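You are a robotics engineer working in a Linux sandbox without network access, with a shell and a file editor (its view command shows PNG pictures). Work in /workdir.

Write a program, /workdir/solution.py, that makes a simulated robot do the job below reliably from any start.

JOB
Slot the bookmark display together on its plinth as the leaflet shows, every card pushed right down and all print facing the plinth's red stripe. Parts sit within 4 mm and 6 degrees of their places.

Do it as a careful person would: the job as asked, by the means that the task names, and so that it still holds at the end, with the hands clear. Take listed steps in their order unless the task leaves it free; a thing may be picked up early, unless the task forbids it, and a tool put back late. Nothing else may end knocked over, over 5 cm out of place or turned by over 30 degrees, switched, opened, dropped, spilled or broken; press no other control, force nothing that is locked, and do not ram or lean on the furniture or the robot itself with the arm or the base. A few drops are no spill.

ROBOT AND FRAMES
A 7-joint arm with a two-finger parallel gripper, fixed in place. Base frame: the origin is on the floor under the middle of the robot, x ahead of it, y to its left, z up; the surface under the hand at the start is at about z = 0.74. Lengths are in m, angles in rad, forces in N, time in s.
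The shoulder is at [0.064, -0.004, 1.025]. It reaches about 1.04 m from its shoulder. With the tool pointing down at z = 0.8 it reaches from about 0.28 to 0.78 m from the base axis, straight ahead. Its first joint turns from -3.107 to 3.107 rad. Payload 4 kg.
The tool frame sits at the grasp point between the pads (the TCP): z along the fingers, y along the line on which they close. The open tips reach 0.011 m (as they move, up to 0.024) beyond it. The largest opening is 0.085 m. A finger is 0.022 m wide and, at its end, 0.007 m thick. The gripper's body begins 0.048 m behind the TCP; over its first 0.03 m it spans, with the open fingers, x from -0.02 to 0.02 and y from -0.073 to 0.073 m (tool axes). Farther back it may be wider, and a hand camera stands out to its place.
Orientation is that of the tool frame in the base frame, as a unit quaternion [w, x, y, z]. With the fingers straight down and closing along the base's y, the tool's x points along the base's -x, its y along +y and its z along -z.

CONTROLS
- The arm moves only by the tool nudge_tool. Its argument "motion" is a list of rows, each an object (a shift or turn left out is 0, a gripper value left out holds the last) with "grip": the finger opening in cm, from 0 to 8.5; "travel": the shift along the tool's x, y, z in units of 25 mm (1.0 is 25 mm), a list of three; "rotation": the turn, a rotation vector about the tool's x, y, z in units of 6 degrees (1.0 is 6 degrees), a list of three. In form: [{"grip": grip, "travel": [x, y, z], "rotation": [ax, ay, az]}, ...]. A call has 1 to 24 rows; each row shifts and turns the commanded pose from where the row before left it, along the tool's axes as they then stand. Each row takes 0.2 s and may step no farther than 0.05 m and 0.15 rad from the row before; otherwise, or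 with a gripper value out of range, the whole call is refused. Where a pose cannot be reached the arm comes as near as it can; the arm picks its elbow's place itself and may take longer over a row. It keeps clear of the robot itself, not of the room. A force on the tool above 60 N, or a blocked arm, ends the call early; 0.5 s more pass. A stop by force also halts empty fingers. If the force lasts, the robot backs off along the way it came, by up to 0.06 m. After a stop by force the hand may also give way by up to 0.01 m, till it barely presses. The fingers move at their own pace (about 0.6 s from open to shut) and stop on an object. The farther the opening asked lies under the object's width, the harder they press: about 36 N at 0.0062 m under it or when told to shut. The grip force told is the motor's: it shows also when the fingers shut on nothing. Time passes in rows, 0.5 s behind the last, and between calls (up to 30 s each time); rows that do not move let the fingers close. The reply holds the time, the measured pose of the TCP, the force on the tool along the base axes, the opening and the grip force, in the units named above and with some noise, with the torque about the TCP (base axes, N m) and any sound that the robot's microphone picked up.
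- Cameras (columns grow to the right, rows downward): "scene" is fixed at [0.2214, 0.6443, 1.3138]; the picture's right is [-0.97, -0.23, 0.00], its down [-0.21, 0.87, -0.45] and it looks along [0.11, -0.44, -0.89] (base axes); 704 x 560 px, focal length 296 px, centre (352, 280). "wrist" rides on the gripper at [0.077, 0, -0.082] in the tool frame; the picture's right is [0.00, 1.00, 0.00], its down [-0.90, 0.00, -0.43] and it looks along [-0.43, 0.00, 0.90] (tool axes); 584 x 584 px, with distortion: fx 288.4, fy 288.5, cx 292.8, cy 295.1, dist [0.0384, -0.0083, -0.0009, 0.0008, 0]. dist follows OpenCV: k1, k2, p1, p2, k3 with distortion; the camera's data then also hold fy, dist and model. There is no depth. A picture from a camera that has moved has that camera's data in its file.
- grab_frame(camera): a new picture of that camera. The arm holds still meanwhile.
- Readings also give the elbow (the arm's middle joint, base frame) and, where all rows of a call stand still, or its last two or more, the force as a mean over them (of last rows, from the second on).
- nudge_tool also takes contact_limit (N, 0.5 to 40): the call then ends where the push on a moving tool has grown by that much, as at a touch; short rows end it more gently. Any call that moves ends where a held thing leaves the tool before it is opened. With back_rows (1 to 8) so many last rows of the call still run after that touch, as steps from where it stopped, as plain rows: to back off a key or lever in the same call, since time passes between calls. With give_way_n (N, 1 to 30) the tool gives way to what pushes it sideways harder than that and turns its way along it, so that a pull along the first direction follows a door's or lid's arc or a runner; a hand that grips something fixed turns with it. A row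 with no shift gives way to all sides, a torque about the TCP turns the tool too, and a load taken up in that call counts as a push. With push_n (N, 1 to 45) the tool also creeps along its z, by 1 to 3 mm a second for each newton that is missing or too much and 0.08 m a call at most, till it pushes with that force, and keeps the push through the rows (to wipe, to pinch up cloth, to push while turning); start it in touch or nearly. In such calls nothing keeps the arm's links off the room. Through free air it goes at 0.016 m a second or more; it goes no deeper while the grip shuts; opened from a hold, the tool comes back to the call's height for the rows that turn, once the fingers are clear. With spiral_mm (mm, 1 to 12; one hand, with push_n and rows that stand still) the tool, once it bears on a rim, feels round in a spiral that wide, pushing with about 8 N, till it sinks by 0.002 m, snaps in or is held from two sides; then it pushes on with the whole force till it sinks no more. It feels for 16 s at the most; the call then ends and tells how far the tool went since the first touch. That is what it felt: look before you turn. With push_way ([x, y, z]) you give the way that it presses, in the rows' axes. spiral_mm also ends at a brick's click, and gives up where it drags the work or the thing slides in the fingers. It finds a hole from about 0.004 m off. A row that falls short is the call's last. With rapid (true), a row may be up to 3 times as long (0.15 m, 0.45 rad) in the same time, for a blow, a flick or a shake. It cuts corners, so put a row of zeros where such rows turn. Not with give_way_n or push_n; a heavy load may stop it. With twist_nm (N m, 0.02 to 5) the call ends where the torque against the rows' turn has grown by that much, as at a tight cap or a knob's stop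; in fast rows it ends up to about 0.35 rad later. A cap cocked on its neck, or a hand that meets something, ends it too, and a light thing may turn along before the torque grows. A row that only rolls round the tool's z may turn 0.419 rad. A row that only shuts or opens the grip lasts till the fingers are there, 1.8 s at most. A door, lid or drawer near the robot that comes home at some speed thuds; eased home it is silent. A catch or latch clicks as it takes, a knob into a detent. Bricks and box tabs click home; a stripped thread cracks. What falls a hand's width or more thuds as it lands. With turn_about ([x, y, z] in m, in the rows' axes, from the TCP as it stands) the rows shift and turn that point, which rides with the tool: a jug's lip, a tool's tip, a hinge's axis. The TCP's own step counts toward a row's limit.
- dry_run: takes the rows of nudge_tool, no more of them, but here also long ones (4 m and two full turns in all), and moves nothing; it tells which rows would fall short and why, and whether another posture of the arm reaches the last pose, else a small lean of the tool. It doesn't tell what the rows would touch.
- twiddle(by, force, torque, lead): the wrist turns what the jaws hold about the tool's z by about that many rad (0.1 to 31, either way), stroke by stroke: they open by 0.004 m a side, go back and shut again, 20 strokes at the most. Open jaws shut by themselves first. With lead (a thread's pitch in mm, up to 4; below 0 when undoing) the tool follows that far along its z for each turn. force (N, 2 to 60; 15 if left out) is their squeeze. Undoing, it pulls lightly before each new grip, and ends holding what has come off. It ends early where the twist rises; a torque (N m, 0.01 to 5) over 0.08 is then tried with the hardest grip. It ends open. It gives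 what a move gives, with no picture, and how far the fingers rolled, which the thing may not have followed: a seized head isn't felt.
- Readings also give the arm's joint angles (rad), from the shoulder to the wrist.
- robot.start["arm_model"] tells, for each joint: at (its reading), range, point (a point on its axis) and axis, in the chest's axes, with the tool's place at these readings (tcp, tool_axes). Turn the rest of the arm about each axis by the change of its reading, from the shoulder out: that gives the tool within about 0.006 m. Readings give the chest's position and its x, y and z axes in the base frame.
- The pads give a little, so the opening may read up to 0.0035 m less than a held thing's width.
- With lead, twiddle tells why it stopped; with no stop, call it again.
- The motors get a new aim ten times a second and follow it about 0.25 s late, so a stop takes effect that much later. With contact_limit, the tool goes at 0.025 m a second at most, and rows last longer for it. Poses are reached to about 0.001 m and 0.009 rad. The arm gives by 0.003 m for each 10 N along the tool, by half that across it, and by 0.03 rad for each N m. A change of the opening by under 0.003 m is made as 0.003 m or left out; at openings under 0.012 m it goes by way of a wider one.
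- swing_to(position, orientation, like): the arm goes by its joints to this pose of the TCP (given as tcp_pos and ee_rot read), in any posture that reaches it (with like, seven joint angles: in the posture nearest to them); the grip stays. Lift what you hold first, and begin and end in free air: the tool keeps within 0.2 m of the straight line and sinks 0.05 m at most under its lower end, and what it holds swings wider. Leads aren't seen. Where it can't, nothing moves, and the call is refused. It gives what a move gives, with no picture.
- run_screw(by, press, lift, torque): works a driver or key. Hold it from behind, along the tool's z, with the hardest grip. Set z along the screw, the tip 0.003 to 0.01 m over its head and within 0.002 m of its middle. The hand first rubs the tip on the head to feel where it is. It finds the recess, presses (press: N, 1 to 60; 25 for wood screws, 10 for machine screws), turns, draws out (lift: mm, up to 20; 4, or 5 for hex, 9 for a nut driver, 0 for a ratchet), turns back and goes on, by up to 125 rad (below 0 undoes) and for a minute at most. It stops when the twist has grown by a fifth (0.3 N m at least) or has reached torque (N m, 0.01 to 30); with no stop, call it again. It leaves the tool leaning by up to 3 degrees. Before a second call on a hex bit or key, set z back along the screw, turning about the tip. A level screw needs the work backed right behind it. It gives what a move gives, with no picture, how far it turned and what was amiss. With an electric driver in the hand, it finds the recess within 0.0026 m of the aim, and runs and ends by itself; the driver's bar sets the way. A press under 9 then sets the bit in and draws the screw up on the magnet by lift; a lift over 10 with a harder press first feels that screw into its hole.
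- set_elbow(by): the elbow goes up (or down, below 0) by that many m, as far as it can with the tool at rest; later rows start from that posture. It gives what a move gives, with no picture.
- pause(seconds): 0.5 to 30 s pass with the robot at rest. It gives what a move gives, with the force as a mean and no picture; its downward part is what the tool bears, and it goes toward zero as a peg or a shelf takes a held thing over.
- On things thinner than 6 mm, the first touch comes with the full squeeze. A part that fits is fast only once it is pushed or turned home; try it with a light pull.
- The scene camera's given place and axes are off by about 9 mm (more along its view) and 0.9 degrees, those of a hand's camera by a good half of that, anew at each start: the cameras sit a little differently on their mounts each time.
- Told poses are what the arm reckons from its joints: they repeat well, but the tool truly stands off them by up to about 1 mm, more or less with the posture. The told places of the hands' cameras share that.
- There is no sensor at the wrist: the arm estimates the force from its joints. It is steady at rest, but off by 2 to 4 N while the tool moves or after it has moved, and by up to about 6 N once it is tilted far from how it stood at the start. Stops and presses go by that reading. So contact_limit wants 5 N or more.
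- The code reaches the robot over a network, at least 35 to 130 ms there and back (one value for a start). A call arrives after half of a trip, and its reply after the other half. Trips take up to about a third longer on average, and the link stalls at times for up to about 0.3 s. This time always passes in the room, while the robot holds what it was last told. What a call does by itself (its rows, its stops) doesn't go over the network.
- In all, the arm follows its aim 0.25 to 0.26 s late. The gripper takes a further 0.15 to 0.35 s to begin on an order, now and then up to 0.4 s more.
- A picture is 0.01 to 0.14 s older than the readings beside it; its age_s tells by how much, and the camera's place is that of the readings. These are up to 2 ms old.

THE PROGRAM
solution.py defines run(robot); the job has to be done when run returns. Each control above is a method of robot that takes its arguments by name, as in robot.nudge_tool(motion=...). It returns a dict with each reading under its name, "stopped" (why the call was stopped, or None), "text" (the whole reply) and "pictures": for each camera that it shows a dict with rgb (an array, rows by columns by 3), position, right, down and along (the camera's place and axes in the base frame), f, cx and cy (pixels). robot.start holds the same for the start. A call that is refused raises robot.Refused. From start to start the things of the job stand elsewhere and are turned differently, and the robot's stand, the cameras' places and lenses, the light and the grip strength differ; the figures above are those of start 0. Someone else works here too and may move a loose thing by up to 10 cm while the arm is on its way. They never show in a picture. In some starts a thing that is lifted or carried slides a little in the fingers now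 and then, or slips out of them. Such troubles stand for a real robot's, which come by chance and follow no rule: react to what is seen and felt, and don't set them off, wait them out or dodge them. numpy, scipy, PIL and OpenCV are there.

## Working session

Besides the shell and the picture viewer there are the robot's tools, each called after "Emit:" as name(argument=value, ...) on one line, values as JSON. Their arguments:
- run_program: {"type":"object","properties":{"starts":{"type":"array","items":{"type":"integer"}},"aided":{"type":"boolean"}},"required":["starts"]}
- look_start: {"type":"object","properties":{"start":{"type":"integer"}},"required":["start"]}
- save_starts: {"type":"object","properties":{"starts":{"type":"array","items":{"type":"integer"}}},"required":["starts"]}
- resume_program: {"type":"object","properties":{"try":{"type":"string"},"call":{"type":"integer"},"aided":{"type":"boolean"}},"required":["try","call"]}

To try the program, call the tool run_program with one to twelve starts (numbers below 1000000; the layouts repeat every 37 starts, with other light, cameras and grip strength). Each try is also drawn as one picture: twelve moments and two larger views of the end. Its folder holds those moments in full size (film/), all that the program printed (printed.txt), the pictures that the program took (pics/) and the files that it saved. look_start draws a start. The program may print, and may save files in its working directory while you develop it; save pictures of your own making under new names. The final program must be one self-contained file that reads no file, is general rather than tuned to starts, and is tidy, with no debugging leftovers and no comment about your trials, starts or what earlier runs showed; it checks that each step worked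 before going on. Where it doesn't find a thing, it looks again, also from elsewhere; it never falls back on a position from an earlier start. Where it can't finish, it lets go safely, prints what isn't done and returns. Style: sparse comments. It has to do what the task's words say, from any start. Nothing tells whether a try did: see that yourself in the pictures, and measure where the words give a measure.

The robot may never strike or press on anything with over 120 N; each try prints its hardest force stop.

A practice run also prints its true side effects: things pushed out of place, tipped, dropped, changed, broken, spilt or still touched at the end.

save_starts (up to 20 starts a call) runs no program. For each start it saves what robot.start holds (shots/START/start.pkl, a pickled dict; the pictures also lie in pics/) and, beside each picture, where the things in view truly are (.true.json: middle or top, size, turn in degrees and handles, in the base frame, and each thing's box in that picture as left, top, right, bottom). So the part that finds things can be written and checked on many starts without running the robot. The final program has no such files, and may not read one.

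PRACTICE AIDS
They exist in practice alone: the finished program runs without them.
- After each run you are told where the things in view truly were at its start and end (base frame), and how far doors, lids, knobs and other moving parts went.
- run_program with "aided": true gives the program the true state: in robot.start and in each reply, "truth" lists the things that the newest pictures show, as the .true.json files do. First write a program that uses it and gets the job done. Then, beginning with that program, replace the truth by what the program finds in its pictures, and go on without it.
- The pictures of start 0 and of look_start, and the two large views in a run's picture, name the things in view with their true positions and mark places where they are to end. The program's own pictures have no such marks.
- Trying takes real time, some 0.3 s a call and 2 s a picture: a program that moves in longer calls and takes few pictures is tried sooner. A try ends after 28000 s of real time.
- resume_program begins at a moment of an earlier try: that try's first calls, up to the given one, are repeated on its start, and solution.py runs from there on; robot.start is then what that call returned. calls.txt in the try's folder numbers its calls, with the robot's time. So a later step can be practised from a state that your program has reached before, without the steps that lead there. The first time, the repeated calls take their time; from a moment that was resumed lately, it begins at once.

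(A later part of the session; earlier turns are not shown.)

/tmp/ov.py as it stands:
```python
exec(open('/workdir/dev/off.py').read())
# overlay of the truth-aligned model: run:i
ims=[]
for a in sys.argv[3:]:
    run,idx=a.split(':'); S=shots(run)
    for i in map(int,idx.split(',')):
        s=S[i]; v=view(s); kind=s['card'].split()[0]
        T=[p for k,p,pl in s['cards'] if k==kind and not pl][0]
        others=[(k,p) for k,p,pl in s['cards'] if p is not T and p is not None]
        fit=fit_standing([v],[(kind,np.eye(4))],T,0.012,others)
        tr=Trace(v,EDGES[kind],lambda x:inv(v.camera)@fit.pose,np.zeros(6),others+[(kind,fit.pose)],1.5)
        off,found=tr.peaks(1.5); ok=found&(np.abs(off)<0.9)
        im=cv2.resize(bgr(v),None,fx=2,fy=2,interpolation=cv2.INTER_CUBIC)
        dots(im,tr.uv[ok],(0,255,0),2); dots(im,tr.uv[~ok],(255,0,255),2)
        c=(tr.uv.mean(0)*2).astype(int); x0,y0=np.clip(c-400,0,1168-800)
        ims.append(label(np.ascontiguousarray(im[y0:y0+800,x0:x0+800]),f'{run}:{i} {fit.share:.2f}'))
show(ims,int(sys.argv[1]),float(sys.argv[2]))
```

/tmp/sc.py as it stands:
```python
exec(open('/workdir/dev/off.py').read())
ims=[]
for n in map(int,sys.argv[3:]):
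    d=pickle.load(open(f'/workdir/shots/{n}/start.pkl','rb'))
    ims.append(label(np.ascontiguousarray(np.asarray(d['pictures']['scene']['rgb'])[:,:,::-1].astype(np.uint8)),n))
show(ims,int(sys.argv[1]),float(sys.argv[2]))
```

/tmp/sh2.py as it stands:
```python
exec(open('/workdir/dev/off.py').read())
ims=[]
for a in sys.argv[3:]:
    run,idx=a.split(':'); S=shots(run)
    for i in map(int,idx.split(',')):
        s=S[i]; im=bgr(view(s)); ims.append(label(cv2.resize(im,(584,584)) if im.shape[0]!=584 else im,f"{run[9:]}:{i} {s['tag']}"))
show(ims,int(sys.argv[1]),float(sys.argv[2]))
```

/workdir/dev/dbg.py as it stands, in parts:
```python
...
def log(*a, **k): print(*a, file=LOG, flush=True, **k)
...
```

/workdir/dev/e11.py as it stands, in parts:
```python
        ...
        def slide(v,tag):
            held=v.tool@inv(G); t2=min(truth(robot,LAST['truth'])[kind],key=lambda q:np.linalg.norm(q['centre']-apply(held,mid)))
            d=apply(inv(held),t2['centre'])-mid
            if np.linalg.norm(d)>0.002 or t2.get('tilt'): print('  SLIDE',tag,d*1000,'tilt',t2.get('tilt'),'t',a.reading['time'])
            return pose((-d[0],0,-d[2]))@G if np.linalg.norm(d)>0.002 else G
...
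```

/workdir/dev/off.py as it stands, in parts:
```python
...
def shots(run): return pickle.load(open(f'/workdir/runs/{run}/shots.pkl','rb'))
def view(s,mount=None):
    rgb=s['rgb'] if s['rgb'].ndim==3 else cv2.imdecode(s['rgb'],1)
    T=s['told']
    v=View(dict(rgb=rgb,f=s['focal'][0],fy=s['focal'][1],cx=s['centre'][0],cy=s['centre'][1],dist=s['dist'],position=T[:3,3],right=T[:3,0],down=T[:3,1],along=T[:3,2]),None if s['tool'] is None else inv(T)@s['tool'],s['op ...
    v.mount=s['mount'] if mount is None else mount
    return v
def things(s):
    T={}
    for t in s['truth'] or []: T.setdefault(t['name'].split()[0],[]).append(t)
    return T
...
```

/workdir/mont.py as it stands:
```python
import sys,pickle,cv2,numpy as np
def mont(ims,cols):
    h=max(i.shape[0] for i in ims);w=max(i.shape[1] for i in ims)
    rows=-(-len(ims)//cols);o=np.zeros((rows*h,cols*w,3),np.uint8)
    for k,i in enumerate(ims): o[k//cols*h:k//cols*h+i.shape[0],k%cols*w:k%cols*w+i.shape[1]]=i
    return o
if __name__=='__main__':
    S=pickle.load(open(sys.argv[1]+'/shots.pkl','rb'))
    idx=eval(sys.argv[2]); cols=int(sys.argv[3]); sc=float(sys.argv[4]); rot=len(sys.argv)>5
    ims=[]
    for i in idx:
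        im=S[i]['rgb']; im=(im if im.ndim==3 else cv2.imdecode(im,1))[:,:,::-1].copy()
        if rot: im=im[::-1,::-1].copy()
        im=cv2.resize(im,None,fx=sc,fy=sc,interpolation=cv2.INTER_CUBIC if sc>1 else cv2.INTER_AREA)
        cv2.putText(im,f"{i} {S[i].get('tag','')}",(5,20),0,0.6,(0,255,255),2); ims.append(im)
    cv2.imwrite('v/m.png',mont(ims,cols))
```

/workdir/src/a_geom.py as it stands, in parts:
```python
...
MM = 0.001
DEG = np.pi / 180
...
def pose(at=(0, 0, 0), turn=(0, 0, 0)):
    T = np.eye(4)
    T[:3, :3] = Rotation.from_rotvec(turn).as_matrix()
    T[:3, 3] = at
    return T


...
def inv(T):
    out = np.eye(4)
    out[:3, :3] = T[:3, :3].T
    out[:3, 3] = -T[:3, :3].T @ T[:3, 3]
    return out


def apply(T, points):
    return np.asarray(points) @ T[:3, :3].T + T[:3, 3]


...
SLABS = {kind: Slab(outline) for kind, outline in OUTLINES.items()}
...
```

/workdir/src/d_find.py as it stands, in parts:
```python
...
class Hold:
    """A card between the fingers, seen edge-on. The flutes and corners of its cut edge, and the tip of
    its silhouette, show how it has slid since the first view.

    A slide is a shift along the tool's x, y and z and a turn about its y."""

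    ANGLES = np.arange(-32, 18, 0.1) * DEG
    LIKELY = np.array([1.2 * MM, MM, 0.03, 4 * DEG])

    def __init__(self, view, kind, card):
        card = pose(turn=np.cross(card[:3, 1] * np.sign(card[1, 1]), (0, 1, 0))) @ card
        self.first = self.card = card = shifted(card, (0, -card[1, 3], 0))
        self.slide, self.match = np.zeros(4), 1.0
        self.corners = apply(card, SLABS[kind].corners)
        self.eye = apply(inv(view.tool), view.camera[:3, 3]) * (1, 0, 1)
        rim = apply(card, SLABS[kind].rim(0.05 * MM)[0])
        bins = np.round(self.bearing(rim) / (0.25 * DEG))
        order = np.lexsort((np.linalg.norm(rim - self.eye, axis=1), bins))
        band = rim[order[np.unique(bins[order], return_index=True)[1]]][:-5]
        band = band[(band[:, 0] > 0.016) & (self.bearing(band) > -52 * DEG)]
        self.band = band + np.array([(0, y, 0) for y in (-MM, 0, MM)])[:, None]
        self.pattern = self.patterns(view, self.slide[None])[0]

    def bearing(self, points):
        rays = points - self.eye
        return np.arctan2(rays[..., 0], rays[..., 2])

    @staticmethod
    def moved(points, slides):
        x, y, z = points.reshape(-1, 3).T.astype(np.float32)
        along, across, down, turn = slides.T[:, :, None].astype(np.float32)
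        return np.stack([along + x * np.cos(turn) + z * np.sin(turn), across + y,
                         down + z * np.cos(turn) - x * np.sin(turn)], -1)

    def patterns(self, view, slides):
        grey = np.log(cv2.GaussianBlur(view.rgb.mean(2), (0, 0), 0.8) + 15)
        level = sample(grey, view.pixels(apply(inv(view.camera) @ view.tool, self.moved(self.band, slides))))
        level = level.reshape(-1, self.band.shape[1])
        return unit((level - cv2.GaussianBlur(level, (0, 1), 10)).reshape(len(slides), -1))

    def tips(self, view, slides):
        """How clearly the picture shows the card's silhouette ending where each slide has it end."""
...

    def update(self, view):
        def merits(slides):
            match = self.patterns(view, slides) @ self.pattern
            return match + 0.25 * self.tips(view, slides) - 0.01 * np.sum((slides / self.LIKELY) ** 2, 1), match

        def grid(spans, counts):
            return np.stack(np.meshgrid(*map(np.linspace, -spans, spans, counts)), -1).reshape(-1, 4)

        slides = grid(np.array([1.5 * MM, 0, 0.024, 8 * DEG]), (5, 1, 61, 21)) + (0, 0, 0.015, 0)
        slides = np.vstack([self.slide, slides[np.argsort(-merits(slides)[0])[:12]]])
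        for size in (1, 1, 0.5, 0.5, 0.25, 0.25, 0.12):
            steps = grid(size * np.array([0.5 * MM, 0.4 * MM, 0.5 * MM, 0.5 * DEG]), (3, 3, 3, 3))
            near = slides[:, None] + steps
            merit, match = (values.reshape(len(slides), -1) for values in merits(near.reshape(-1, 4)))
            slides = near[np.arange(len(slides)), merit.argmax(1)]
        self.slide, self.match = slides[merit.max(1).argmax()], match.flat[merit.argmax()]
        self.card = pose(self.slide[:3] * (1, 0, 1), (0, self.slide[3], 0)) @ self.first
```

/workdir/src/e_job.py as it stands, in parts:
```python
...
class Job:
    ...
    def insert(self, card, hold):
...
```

```bash
cd /workdir && cat > /tmp/t21.py <<'E'
exec(open('/workdir/dev/off.py').read())
import re
for run in sorted(glob.glob('/workdir/runs/02[4-9]_*')):
    L=open(run+'/log.txt').read().split('\n'); card=None
    for i,l in enumerate(L):
        if l.startswith('====='): card=l[6:]; n=0
        if l.startswith('    gap') and 'press' in L[i-2]:
            g=float(l.split()[1]); n+=1
            if g>3.5 and n==1:
                hs=[x for x in L[i-8:i] if x.startswith('    hold')]
                ps=[x for x in L[i-8:i] if x.startswith('    fit plinth')]
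                gaps=[x.split()[1] for x in L[i:i+40] if x.startswith('    gap')]
                print(run.split('start')[1],card,'gaps',gaps[:5]); print('     ',hs[-2][9:]); print('     ',hs[-1][9:]); print('      P',ps[-1].split('true')[-1], re.findall(r'F \[.*?\]',L[i-3]))
E
python3 /tmp/t21.py
```

```text
3 side card 1 gaps ['9.6', '-0.7', '-2.2', '-0.4']
      0.94  [-0.7  0.1  0.7 -0.3] true[ 0.1 -0.3  0.3] yaw 0.1 tilt 0/0
      0.93  [-0.8  0.2  0.8 -0.2] true[-0.1  0.2  1. ] yaw -0.0 tilt 0/0
      P [-0.3 -0.5  0.1] yaw 1.0 tilt 0/0 ['F [-0.6, 1.6, 0.1]']
3 orange tier gaps ['48.3', '43.4', '43.4', '0.6', '-1.6']
      0.95  [-0.8  0.4 -0.1 -1.4] true[0.8 1.1 0.1] yaw 0.1 tilt 0/1
      0.95  [-1.7  0.3 -0.   0.8] true[0.3 0.1 0.7] yaw 0.1 tilt 2/4
      P [-0.9  0.4  0.5] yaw 1.0 tilt 0/0 ['F [-0.5, 0.9, 1.2]']
3 red tier gaps ['60.5', '1.9', '-1.3', '0.6']
      0.98  [-0.4  0.5 -0.  -1. ] true[ 0.9  0.7 -0.1] yaw 0.3 tilt 0/1
      0.97  [-0.5  0.5 -0.2 -1.4] true[ 1.4  0.5 -0. ] yaw 0.4 tilt 0/1
      P [-0.1  0.2  0.8] yaw 1.3 tilt 0/0 ['F [-0.4, 1.7, 1.1]']
34 divider gaps ['74.7', '1.5', '-0.9', '26.2']
      0.81  [ 0.2 -0.1  2.4  3.6] true[-2.2 -0.1 -0. ] yaw 0.6 tilt 0/1
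      0.76  [-1.1  0.1  1.1  5.5] true[-0.8 -0.6 -1.9] yaw 0.6 tilt 2/2
      P [0.4 0.7 1.1] yaw -0.3 tilt 0/0 ['F [-1.6, 1.8, 1.1]']
34 header gaps ['26.2', '-0.1', '-1.9']
      0.96  [-1.2 -0.1  4.5 -2. ] true[ 2.1 -0.3 -1.9] yaw -0.2 tilt 2/0
      0.99  [ 0.3  0.   5.6 -1.3] true[-0.4 -0.1 -0.2] yaw -0.2 tilt 1/0
      P [-0.2  0.2  0.5] yaw -0.3 tilt 0/0 ['F [-0.3, -1.8, 1.2]']
9 red tier gaps ['50.2', '1.9', '-1.8', '0.6']
      0.95  [-0.5  0.2 -0.4 -1.9] true[ 1.4 -0.7 -0. ] yaw -0.0 tilt 1/1
      0.97  [ 0.5  0.2 -0.4 -2.9] true[ 0.7 -0.5  0.5] yaw -0.1 tilt 1/0
      P [ 0.3 -1.3  1. ] yaw 0.9 tilt 0/0 ['F [-1.3, 1.0, -0.3]']
11 side card 1 gaps ['9.8', '1.1', '-1.7', '0.4']
      0.95  [ 0.8 -0.3 -0.2  0.5] true[ 0.5 -0.3 -1. ] yaw 0.1 tilt 0/0
      0.92  [ 0.9 -0.2 -2.4  0.9] true[ 0.6 -0.2 -0.6] yaw 0.4 tilt 0/0
      P [-1.   0.4  0.3] yaw -0.6 tilt 0/0 ['F [-1.7, -2.0, -1.8]']
11 red tier gaps ['68.3', '67.2', '64.8', '1.9', '-0.5']
      0.97  [ 0.6 -0.   3.   2.2] true[-0.5  0.   0.4] yaw -0.2 tilt 0/2
      0.96  [ 1.4 -0.1  3.1 -0.1] true[-1.8  0.1  0.7] yaw -0.2 tilt 2/4
      P [-0.   0.7  0.9] yaw -0.4 tilt 0/0 ['F [-0.8, -1.1, 0.4]']
13 red tier gaps ['51.3', '1.9', '-0.4', '1.5']
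      0.97  [-0.4  0.  -0.6 -1.8] true[ 0.8 -0.  -0.1] yaw -0.1 tilt 0/2
      0.97  [ 0.1 -0.2 -0.5 -3.2] true[ 1.1 -0.7 -1.1] yaw -0.1 tilt 2/0
      P [-0.9 -0.1  1.6] yaw 0.1 tilt 0/0 ['F [-0.5, -1.0, 0.1]']
13 header gaps ['26.8', '2.1', '-2.0']
      0.94  [-0.9  0.1 -0.9 -1.8] true[ 0.9 -0.2 -0.6] yaw -0.0 tilt 0/1
      0.96  [-0.4  0.  -1.  -2.6] true[ 0.7 -0.2 -1.2] yaw -0.1 tilt 1/0
      P [-1.4  0.  -0.4] yaw 0.2 tilt 0/0 ['F [1.7, 0.3, 0.4]']
20 divider gaps ['73.6', '1.8', '-0.4', '-0.2']
      0.88  [0.9 0.1 0.1 1.3] true[-3.2  0.1  0.9] yaw -0.1 tilt 1/1
      0.92  [-0.1  0.  -0.1 -0.2] true[-0.5  0.1 -0.7] yaw -0.1 tilt 1/1
      P [ 0.1 -0.8  0.4] yaw 0.8 tilt 0/0 ['F [1.1, -0.2, 0.9]']
23 orange tier gaps ['38.5', '0.4', '-1.3', '0.5']
      0.96  [0.9 0.  0.8 2.3] true[2.6 0.1 0.5] yaw 0.4 tilt 0/2
      0.99  [-0.6  0.1  0.   2.2] true[ 0.4  0.8 -0.2] yaw 0.4 tilt 0/0
      P [ 0.4  0.1 -0.1] yaw 0.5 tilt 0/0 ['F [-0.1, 1.6, 1.0]']
```

```bash
cd /workdir && cat > /tmp/t22.py <<'E'
exec(open('/workdir/dev/off.py').read())
from multiprocessing import Pool
def seqs(run):
    S=shots(run); out=[]
    for i,s in enumerate(S):
        if s['tag'].startswith('grab') and s['opening']<0.008:
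            kind=s['card'].split()[0]
            T=[p for k,p,pl in s['cards'] if k==kind and not pl][0]
            seq=[s]
            for t in S[i+1:]:
                if not t['tag'].startswith('watch') or 'press' in t['tag']: break
                seq.append(t)
            out.append((run,i,kind,T,seq))
    return out
def true_in_tool(s,kind,near):
    ts=things(s).get(kind,[])
    if not ts: return None
    t=min(ts,key=lambda t:np.linalg.norm(t['centre']-near))
    return apply(inv(s['tool']),t['centre']),t.get('tilt',0)
def work(run):
    R=[]
    for run,i,kind,T,seq in seqs(run):
        mid=np.insert((SLABS[kind].outline.min(0)+SLABS[kind].outline.max(0))/2,1,0)
        h=Hold(view(seq[0]),kind,inv(seq[0]['tool'])@T)
        t0=true_in_tool(seq[0],kind,apply(T,mid))
        for j,s in enumerate(seq[1:]):
            v=view(s); h.update(v)
            t=true_in_tool(s,kind,apply(s['tool']@h.card,mid))
            if t is None or t0 is None: continue
            ys=np.array([(x,y,z,0) for x in np.linspace(-0.3,0.3,5)*MM for y in np.linspace(-0.8,0.8,9)*MM for z in np.linspace(-0.4,0.4,5)*MM])
            m0=(h.patterns(v,ys)@h.pattern).max()
            W=s['tool']@h.card; W0=s['tool']@h.first
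            R.append((run,i+1+j,kind,j,h.match,m0,*(h.slide/(MM,MM,MM,DEG)),*((t[0]-t0[0])*1000),*((t[0]-apply(h.card,mid))*1000),*((t[0]-apply(h.first,mid))*1000),
                      np.degrees(np.arccos(min(W[2,2],1))),np.degrees(np.arccos(min(W0[2,2],1))),t[1]))
    return R
runs=[r.split('/')[-1] for r in sorted(glob.glob('/workdir/runs/02[3-9]_*'))]
with Pool(2) as p: R=sum(p.map(work,runs),[])
pickle.dump(R,open('/tmp/holdR.pkl','wb'))
E
export OMP_NUM_THREADS=1 OPENBLAS_NUM_THREADS=1; time python3 /tmp/t22.py; cat > /tmp/t23.py <<'E'
import pickle,numpy as np,matplotlib; matplotlib.use('Agg'); import matplotlib.pyplot as plt
R=pickle.load(open('/tmp/holdR.pkl','rb'))
A=np.array([r[3:] for r in R]); K=np.array([r[2] for r in R])
j,m,m0=A[:,:3].T; sl=A[:,3:7]; tr=A[:,7:10]; e=A[:,10:13]; e0=A[:,13:16]
f,ax=plt.subplots(2,3,figsize=(18,11))
for k in sorted(set(K)):
    s=K==k
    ax[0,0].scatter((m-m0)[s],np.hypot(tr[s,0],tr[s,2]),s=10,label=k)
    ax[0,1].scatter(tr[s,0],tr[s,2],s=10)
    ax[0,2].scatter((m-m0)[s],sl[s,3],s=10)
    ax[1,0].scatter(e0[s,0],e[s,0],s=10)
    ax[1,1].scatter(e0[s,2],e[s,2],s=10)
    ax[1,2].scatter(sl[s,2],sl[s,3],s=10)
ax[0,0].legend(); ax[0,0].set_xscale('symlog',linthresh=0.05); ax[0,0].set_ylim(0,12); ax[0,0].set_title('gain vs true move'); ax[0,1].set_title('true move x,z'); ax[0,1].set_xlim(-6,6); ax[0,1].set_ylim(-3,12)
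ax[0,2].set_xscale('symlog',linthresh=0.05); ax[0,2].set_title('gain vs est turn'); ax[1,0].set_title('x err: no slide vs est'); ax[1,1].set_title('z err'); ax[1,1].set_xlim(-3,12); ax[1,2].set_xlim(-3,12); ax[1,2].set_title('est z vs est turn')
plt.tight_layout(); plt.savefig('/workdir/v/m.png',dpi=85)
E
python3 /tmp/t23.py
```

```text
real	2m52.701s
user	4m21.086s
sys	0m35.749s
Traceback (most recent call last):
  File "/tmp/t23.py", line 1, in <module>
    import pickle,numpy as np,matplotlib; matplotlib.use('Agg'); import matplotlib.pyplot as plt
    ^^^^^^^^^^^^^^^^^^^^^^^^^^^^^^^^^^^^
ModuleNotFoundError: No module named 'matplotlib'
```

View /workdir/v/m.png

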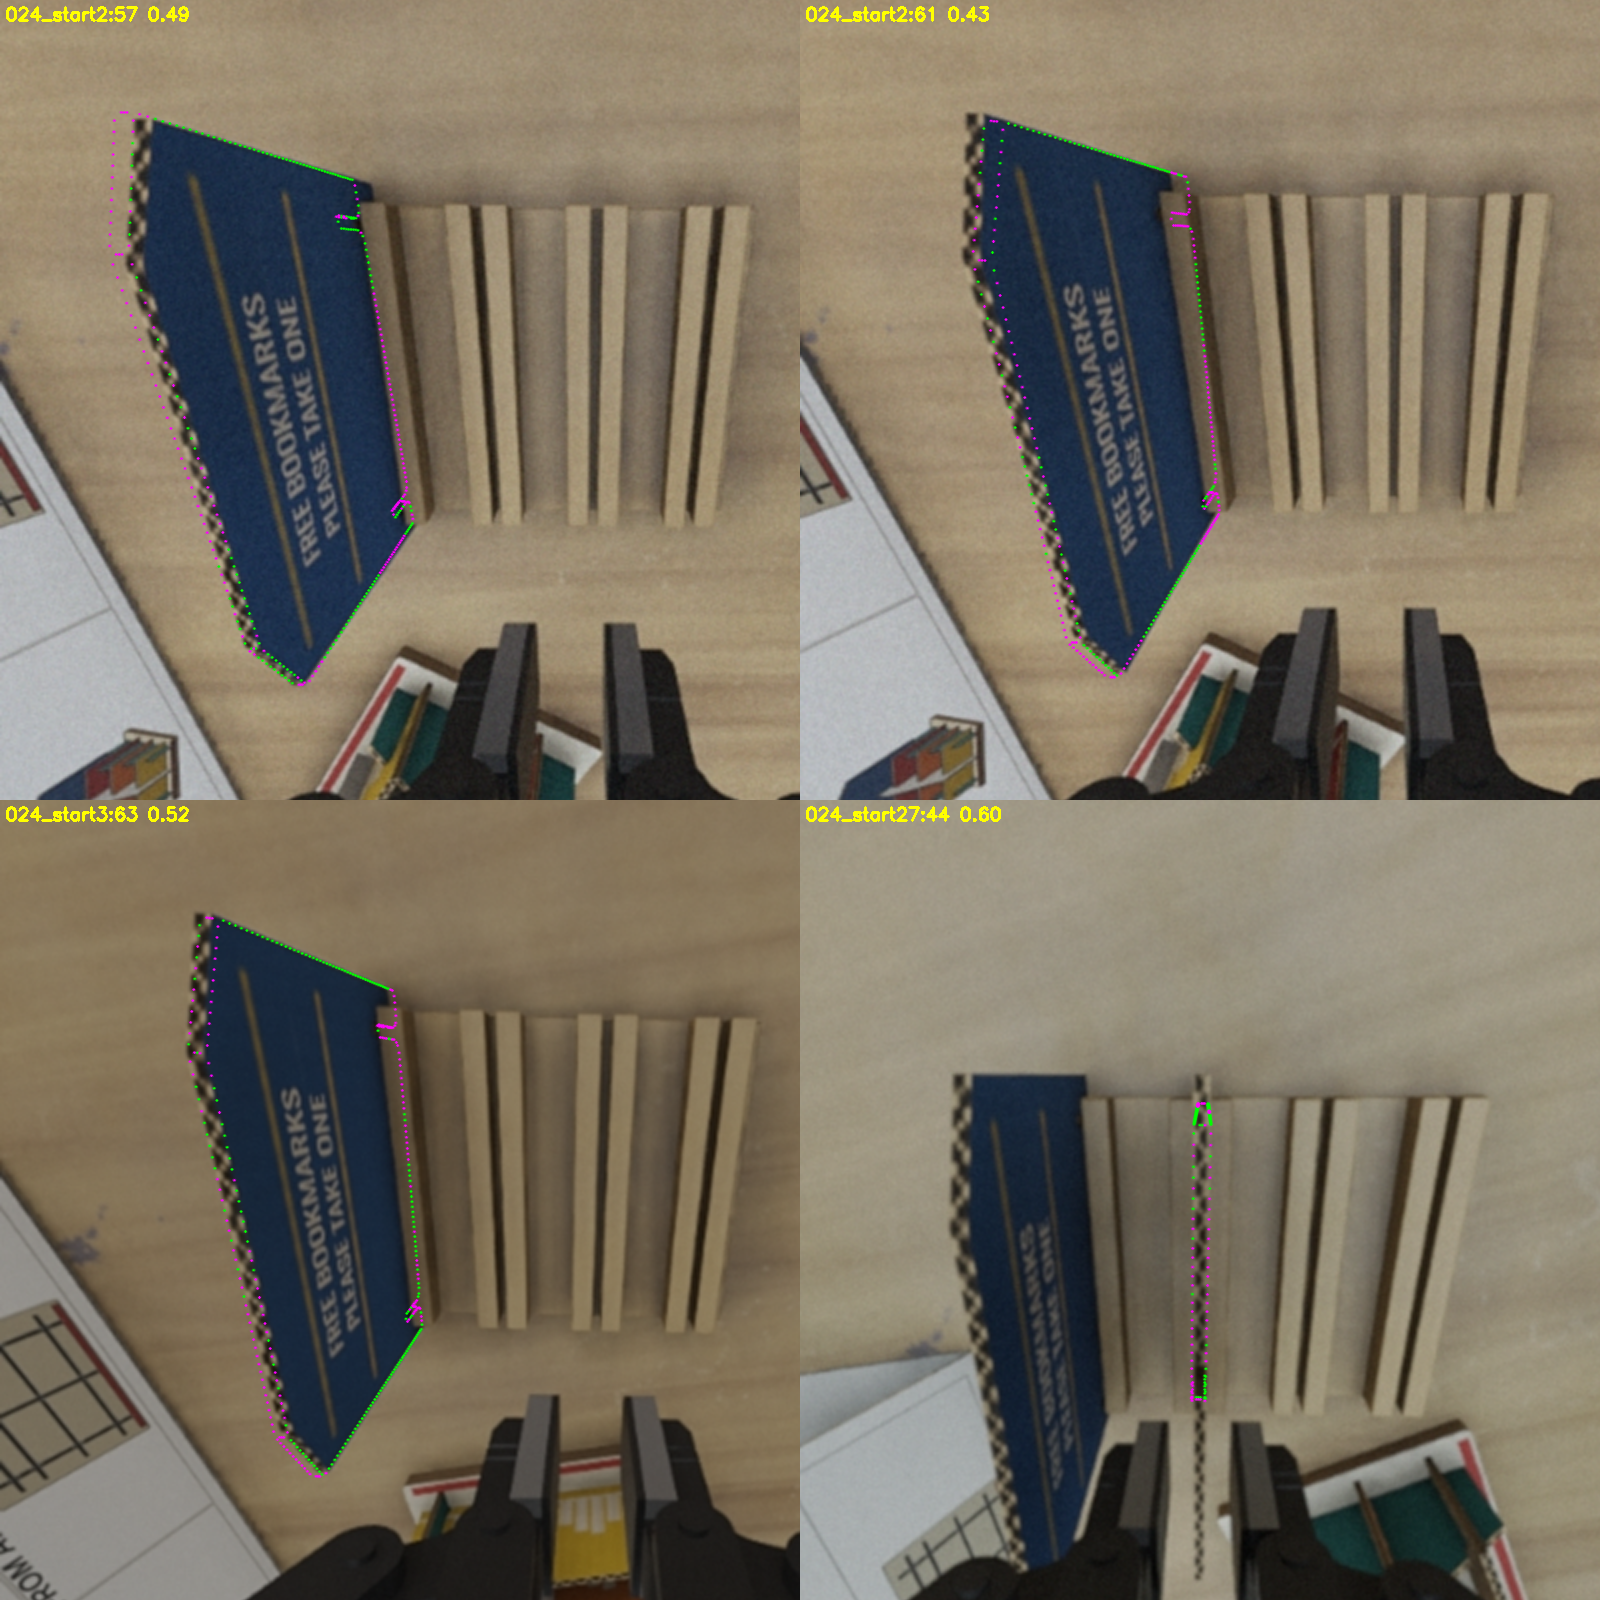

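```bash
cd /workdir && cat > /tmp/t23.py <<'E'
import pickle,numpy as np
np.set_printoptions(precision=2,suppress=True,linewidth=200)
R=pickle.load(open('/tmp/holdR.pkl','rb'))
A=np.array([r[3:] for r in R]); K=np.array([r[2] for r in R])
j,m,m0=A[:,:3].T; sl=A[:,3:7]; tr=A[:,7:10]; e=A[:,10:13]; e0=A[:,13:16]; g=m-m0
rms=lambda a:np.sqrt((a**2).mean(0))
print(len(A))
for lo,hi in ((-1,0.01),(0.01,0.03),(0.03,0.06),(0.06,0.12),(0.12,0.25),(0.25,2)):
    s=(g>lo)&(g<=hi)
    if s.any(): print(f'gain {lo}-{hi} n={s.sum()} true move rms',rms(tr[s][:,::2]),'max',np.abs(tr[s][:,::2]).max(0),'| err est',rms(e[s][:,::2]),'err none',rms(e0[s][:,::2]),'| tilt err est %.2f none %.2f'%(rms((A[s,16]-A[s,18])),rms(A[s,17]-A[s,18])),'est slide rms',rms(sl[s]))
for r,a,gg in zip(R,A,g):
    if gg>0.12 and a[0]>=2: print(r[0][4:],r[1],r[2],'m %.2f %.2f'%(a[1],a[2]),'est',a[3:7].round(1),'true mv',a[[7,9]].round(1),'err',a[[10,12]].round(1),'tilt est/none/true',a[16:19].round(1))
E
python3 /tmp/t23.py
```

```text
520
gain -1-0.01 n=446 true move rms [0.48 0.57] max [1.95 3.87] | err est [0.89 0.52] err none [0.76 0.47] | tilt err est 0.69 none 0.24 est slide rms [0.43 0.14 0.27 0.72]
gain 0.01-0.03 n=19 true move rms [0.57 0.87] max [1.42 2.69] | err est [1.67 0.58] err none [0.83 0.99] | tilt err est 0.95 none 0.41 est slide rms [0.55 0.1  0.67 1.02]
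gain 0.03-0.06 n=4 true move rms [0.62 2.29] max [1.23 4.49] | err est [4.05 1.33] err none [1.54 2.51] | tilt err est 2.52 none 0.37 est slide rms [1.23 0.08 1.77 2.72]
gain 0.06-0.12 n=7 true move rms [1.76 4.53] max [2.74 5.44] | err est [1.76 1.22] err none [1.5  4.73] | tilt err est 1.30 none 2.67 est slide rms [0.86 0.12 3.08 3.43]
gain 0.12-0.25 n=3 true move rms [0.78 2.99] max [1.14 3.27] | err est [0.9  0.64] err none [1.52 2.49] | tilt err est 1.31 none 0.25 est slide rms [0.51 0.05 2.72 1.81]
gain 0.25-2 n=41 true move rms [ 0.62 10.25] max [ 1.59 30.52] | err est [0.99 0.67] err none [ 0.83 10.27] | tilt err est 0.78 none 0.43 est slide rms [ 0.71  0.13 10.16  0.88]
start27 38 orange m 0.99 0.03 est [-0.4  0.   6.3 -1.2] true mv [0.3 7.2] err [1.6 0.4] tilt est/none/true [0.7 0.5 0. ]
start34 22 side m 0.81 0.31 est [ 1.8  0.   2.5 -1. ] true mv [0.2 3.2] err [-0.1  0.3] tilt est/none/true [0.2 1.  1. ]
start34 50 red m 0.99 0.71 est [ 0.  -0.1  2.8  0.1] true mv [1.  3.4] err [0.8 0.1] tilt est/none/true [0.1 0.2 0. ]
start1 22 side m 0.96 0.06 est [ 0.1  0.1  4.8 -0.4] true mv [0.3 4.8] err [0.3 0.6] tilt est/none/true [0.3 0.1 0. ]
start1 30 yellow m 0.98 0.24 est [-0.4  0.2  4.6 -1.1] true mv [0.3 5.2] err [1.1 0.1] tilt est/none/true [0.8 0.4 0. ]
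start1 38 orange m 0.99 0.05 est [0.2 0.2 7.5 0. ] true mv [0.7 8.2] err [0.6 0.3] tilt est/none/true [0.3 0.3 0. ]
start2 30 yellow m 0.99 0.04 est [-0.1 -0.2 -5.1 -0.1] true mv [-0.6 -4.3] err [0.  0.3] tilt est/none/true [0.2 0.1 0. ]
start2 46 red m 0.98 0.04 est [-0.4 -0.1  7.2 -1. ] true mv [-0.5  7.8] err [0.9 0.1] tilt est/none/true [0.5 0.5 0. ]
start27 40 orange m 0.99 0.23 est [ 0.   0.1  5.1 -0.1] true mv [-0.6  5.7] err [-0.2  0.1] tilt est/none/true [0.  0.1 0. ]
start34 30 yellow m 0.99 0.63 est [ 0.1 -0.2  2.3  0.2] true mv [0.3 3.3] err [-0.2  0.5] tilt est/none/true [0.1 0.1 0. ]
start34 63 header m 0.97 0.04 est [-1.  -0.1  4.7 -1.7] true mv [-0.3  5.9] err [2.2 1.8] tilt est/none/true [2.  0.3 0. ]
start5 30 yellow m 0.99 0.15 est [-0.2  0.   5.9 -0.5] true mv [-0.6  6.7] err [-0.   0.3] tilt est/none/true [0.8 0.3 0. ]
start9 14 side m 0.84 0.28 est [ 0.2  0.2  4.3 -0. ] true mv [-0.9  4.6] err [-1.1  0.8] tilt est/none/true [0.2 0.2 1. ]
start9 30 yellow m 0.94 0.25 est [-1.   0.3 -4.7 -2. ] true mv [-0.3 -3.8] err [1.5 0.4] tilt est/none/true [0.7 1.5 1. ]
start11 51 red m 0.97 0.81 est [ 0.6 -0.1  2.8  1.8] true mv [1.1 2.9] err [-0.1 -0.3] tilt est/none/true [0.5 2.3 2. ]
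start11 71 header m 0.96 0.20 est [0.8 0.  6.7 1.1] true mv [0.3 5.3] err [-0.  -0.9] tilt est/none/true [0.1 1.  1. ]
start17 18 side m 0.94 -0.02 est [-0.2  0.   4.5 -0.4] true mv [0.5 4.2] err [-0.1  0.3] tilt est/none/true [0.1 0.4 0. ]
start17 66 header m 0.99 0.06 est [ 0.5 -0.   6.8  0.8] true mv [-0.   5.6] err [-0.3 -0.7] tilt est/none/true [0.1 0.7 1. ]
start21 46 red m 0.99 0.06 est [ 0.3 -0.2 11.   0.5] true mv [ 0.1 11. ] err [ 0.7 -0.5] tilt est/none/true [0.2 0.4 0. ]
start21 62 header m 1.00 0.10 est [0.5 0.  9.8 0.2] true mv [0.9 9.3] err [1.2 0. ] tilt est/none/true [0.3 0.3 1. ]
```

```bash
cd /workdir && cat > /tmp/t24.py <<'E'
import sys
src=open('/tmp/t22.py').read().split("def work")[0]; exec(src)
import os
if not os.path.exists('/tmp/holdcases.pkl') or 'fresh' in sys.argv:
    C=[]
    for run in [r.split('/')[-1] for r in sorted(glob.glob('/workdir/runs/02[3-9]_*'))]:
        S=shots(run)
        for i,s in enumerate(S):
            if s['tag'].startswith('grab') and s['opening']<0.008:
                kind=s['card'].split()[0]
                T=[p for k,p,pl in s['cards'] if k==kind and not pl][0]
                seq=[s]
                for t in S[i+1:]:
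                    if not t['tag'].startswith('watch'): break
                    seq.append(t)
                C.append((run,i,kind,T,seq))
    pickle.dump(C,open('/tmp/holdcases.pkl','wb'))
C=pickle.load(open('/tmp/holdcases.pkl','rb'))
def work(c):
    run,i,kind,T,seq=c; R=[]
    mid=np.insert((SLABS[kind].outline.min(0)+SLABS[kind].outline.max(0))/2,1,0)
    h=Hold(view(seq[0]),kind,inv(seq[0]['tool'])@T)
    for j,s in enumerate(seq[1:]):
        v=view(s); h.update(v)
        t=true_in_tool(s,kind,apply(s['tool']@h.card,mid))
        if t is None: continue
        W=s['tool']@h.card
        R.append((run,i+1+j,kind,'press' in s['tag'],h.match,*(h.slide/(MM,MM,MM,DEG)),*((t[0]-apply(h.card,mid))*1000),np.degrees(np.arccos(min(W[2,2],1))),t[1]))
    return R
with Pool(2) as p: R=sum(p.map(work,C),[])
A=np.array([r[3:] for r in R],float); K=np.array([r[2] for r in R]); rms=lambda a:np.sqrt((a**2).mean(0))
for pr in (0,1):
    for name,s in (('side/div',np.isin(K,('side','divider'))),('tiers',~np.isin(K,('side','divider')))):
        s=s&(A[:,0]==pr); print('press' if pr else 'air',name,s.sum(),'x,z err',rms(A[s][:,[6,8]]),'max',np.abs(A[s][:,[6,8]]).max(0),'tilt',rms(A[s,9]-A[s,10]).round(2))
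for r,a in zip(R,A):
    if abs(a[6])>2.6 or abs(a[8])>2.6 or abs(a[9]-a[10])>2: print(r[0],r[1],r[2],int(a[0]),'m %.2f'%a[1],'est',a[2:6].round(1),'err',a[[6,8]].round(1),'tilt',a[9:11].round(1))
E
python3 - <<'E'
p='/workdir/src/d_find.py'; s=open(p).read()
a=s.index('    def update(self, view):')
s=s[:a]+'''    def update(self, view):
        grey = self.grey(view)

        def merits(slides):
            return self.patterns(view, grey, slides) @ self.pattern - 0.012 * np.log1p((slides / self.LIKELY) ** 2).sum(1)

        def grid(spans, counts):
            return np.stack(np.meshgrid(*map(np.linspace, -spans, spans, counts)), -1).reshape(-1, 4)

        slides = grid(np.array([1.5 * MM, 0, 0.024, 8 * DEG]), (5, 1, 61, 21)) + (0, 0, 0.015, 0)
        slides = np.vstack([self.slide, slides[np.argsort(-merits(slides) - 0.25 * self.tips(view, slides))[:12]]])
        for size in (1, 1, 0.5, 0.5, 0.25, 0.25, 0.12):
            near = slides[:, None] + grid(size * np.array([0.5 * MM, 0.4 * MM, 0.5 * MM, 0.5 * DEG]), (3, 3, 3, 3))
            slides = near[np.arange(len(slides)), merits(near.reshape(-1, 4)).reshape(len(slides), -1).argmax(1)]
        self.slide = slides[np.argmax(merits(slides) + 0.25 * self.tips(view, slides))]
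        self.match = self.patterns(view, grey, self.slide[None])[0] @ self.pattern
        self.card = pose(self.slide[:3] * (1, 0, 1), (0, self.slide[3], 0)) @ self.first
'''
s=s.replace('''    def patterns(self, view, slides):
        grey = np.log(cv2.GaussianBlur(view.rgb.mean(2), (0, 0), 0.8) + 15)
''','''    @staticmethod
    def grey(view):
        return np.log(cv2.GaussianBlur(view.rgb.mean(2), (0, 0), 0.8) + 15)

    def patterns(self, view, grey, slides):
''')
s=s.replace("self.patterns(view, self.slide[None])[0]\n\n    def bearing","self.patterns(view, self.grey(view), self.slide[None])[0]\n\n    def bearing")
s=s.replace("LIKELY = np.array([1.2 * MM, MM, 0.03, 4 * DEG])","LIKELY = np.array([0.6 * MM, MM, 0.02, 1 * DEG])")
open(p,'w').write(s)
E
export OMP_NUM_THREADS=1 OPENBLAS_NUM_THREADS=1; time python3 /tmp/t24.py
```

```text
air side/div 231 x,z err [0.86 0.57] max [4.51 3.04] tilt 0.39
air tiers 291 x,z err [0.67 0.5 ] max [2.03 2.58] tilt 0.43
press side/div 81 x,z err [0.71 0.88] max [2.24 2.79] tilt 0.33
press tiers 107 x,z err [0.68 0.64] max [1.85 2.27] tilt 0.74
023_start27 56 divider 0 m 0.95 est [-0.6  0.1  1.1  0.6] err [1.6 3. ] tilt [0.3 2. ]
024_start1 55 divider 1 m 0.91 est [-0.2  0.   2.4  2.7] err [-0.7  2.8] tilt [0.7 0. ]
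024_start34 52 divider 0 m 0.97 est [ 2.3 -0.2 -0.2  2.7] err [-4.5 -1.1] tilt [2.7 0. ]
024_start9 21 side 0 m 0.85 est [ 1.4 -0.1 -1.8  0.3] err [-2.9  1.3] tilt [0.6 0. ]
025_start11 52 red 1 m 0.97 est [ 1.2 -0.1  3.6 -0.2] err [-1.5 -1.4] tilt [1.6 4. ]
025_start11 53 red 1 m 0.95 est [ 1.8  0.7  2.9 -2.4] err [-0.3 -1. ] tilt [3.9 6. ]
025_start11 54 red 1 m 0.98 est [ 2.2 -0.   2.8 -3.2] err [-0.9 -2. ] tilt [3.9 6. ]
025_start11 56 red 1 m 0.96 est [ 1.9 -0.1  3.  -0.9] err [-1.5 -2.3] tilt [3.2 0. ]
025_start16 47 red 1 m 0.98 est [ 0.2  0.  -1.3 -3.8] err [1.8 0.9] tilt [2.3 0. ]
real	3m3.467s
user	5m15.850s
sys	0m38.573s
```

```bash
cd /workdir && ./mk && cp /tmp/t24.py /tmp/t22.py /tmp/t21.py /tmp/t20.py /tmp/ov.py /tmp/sh2.py /tmp/sc.py dev/
```

```text
(no output)
```

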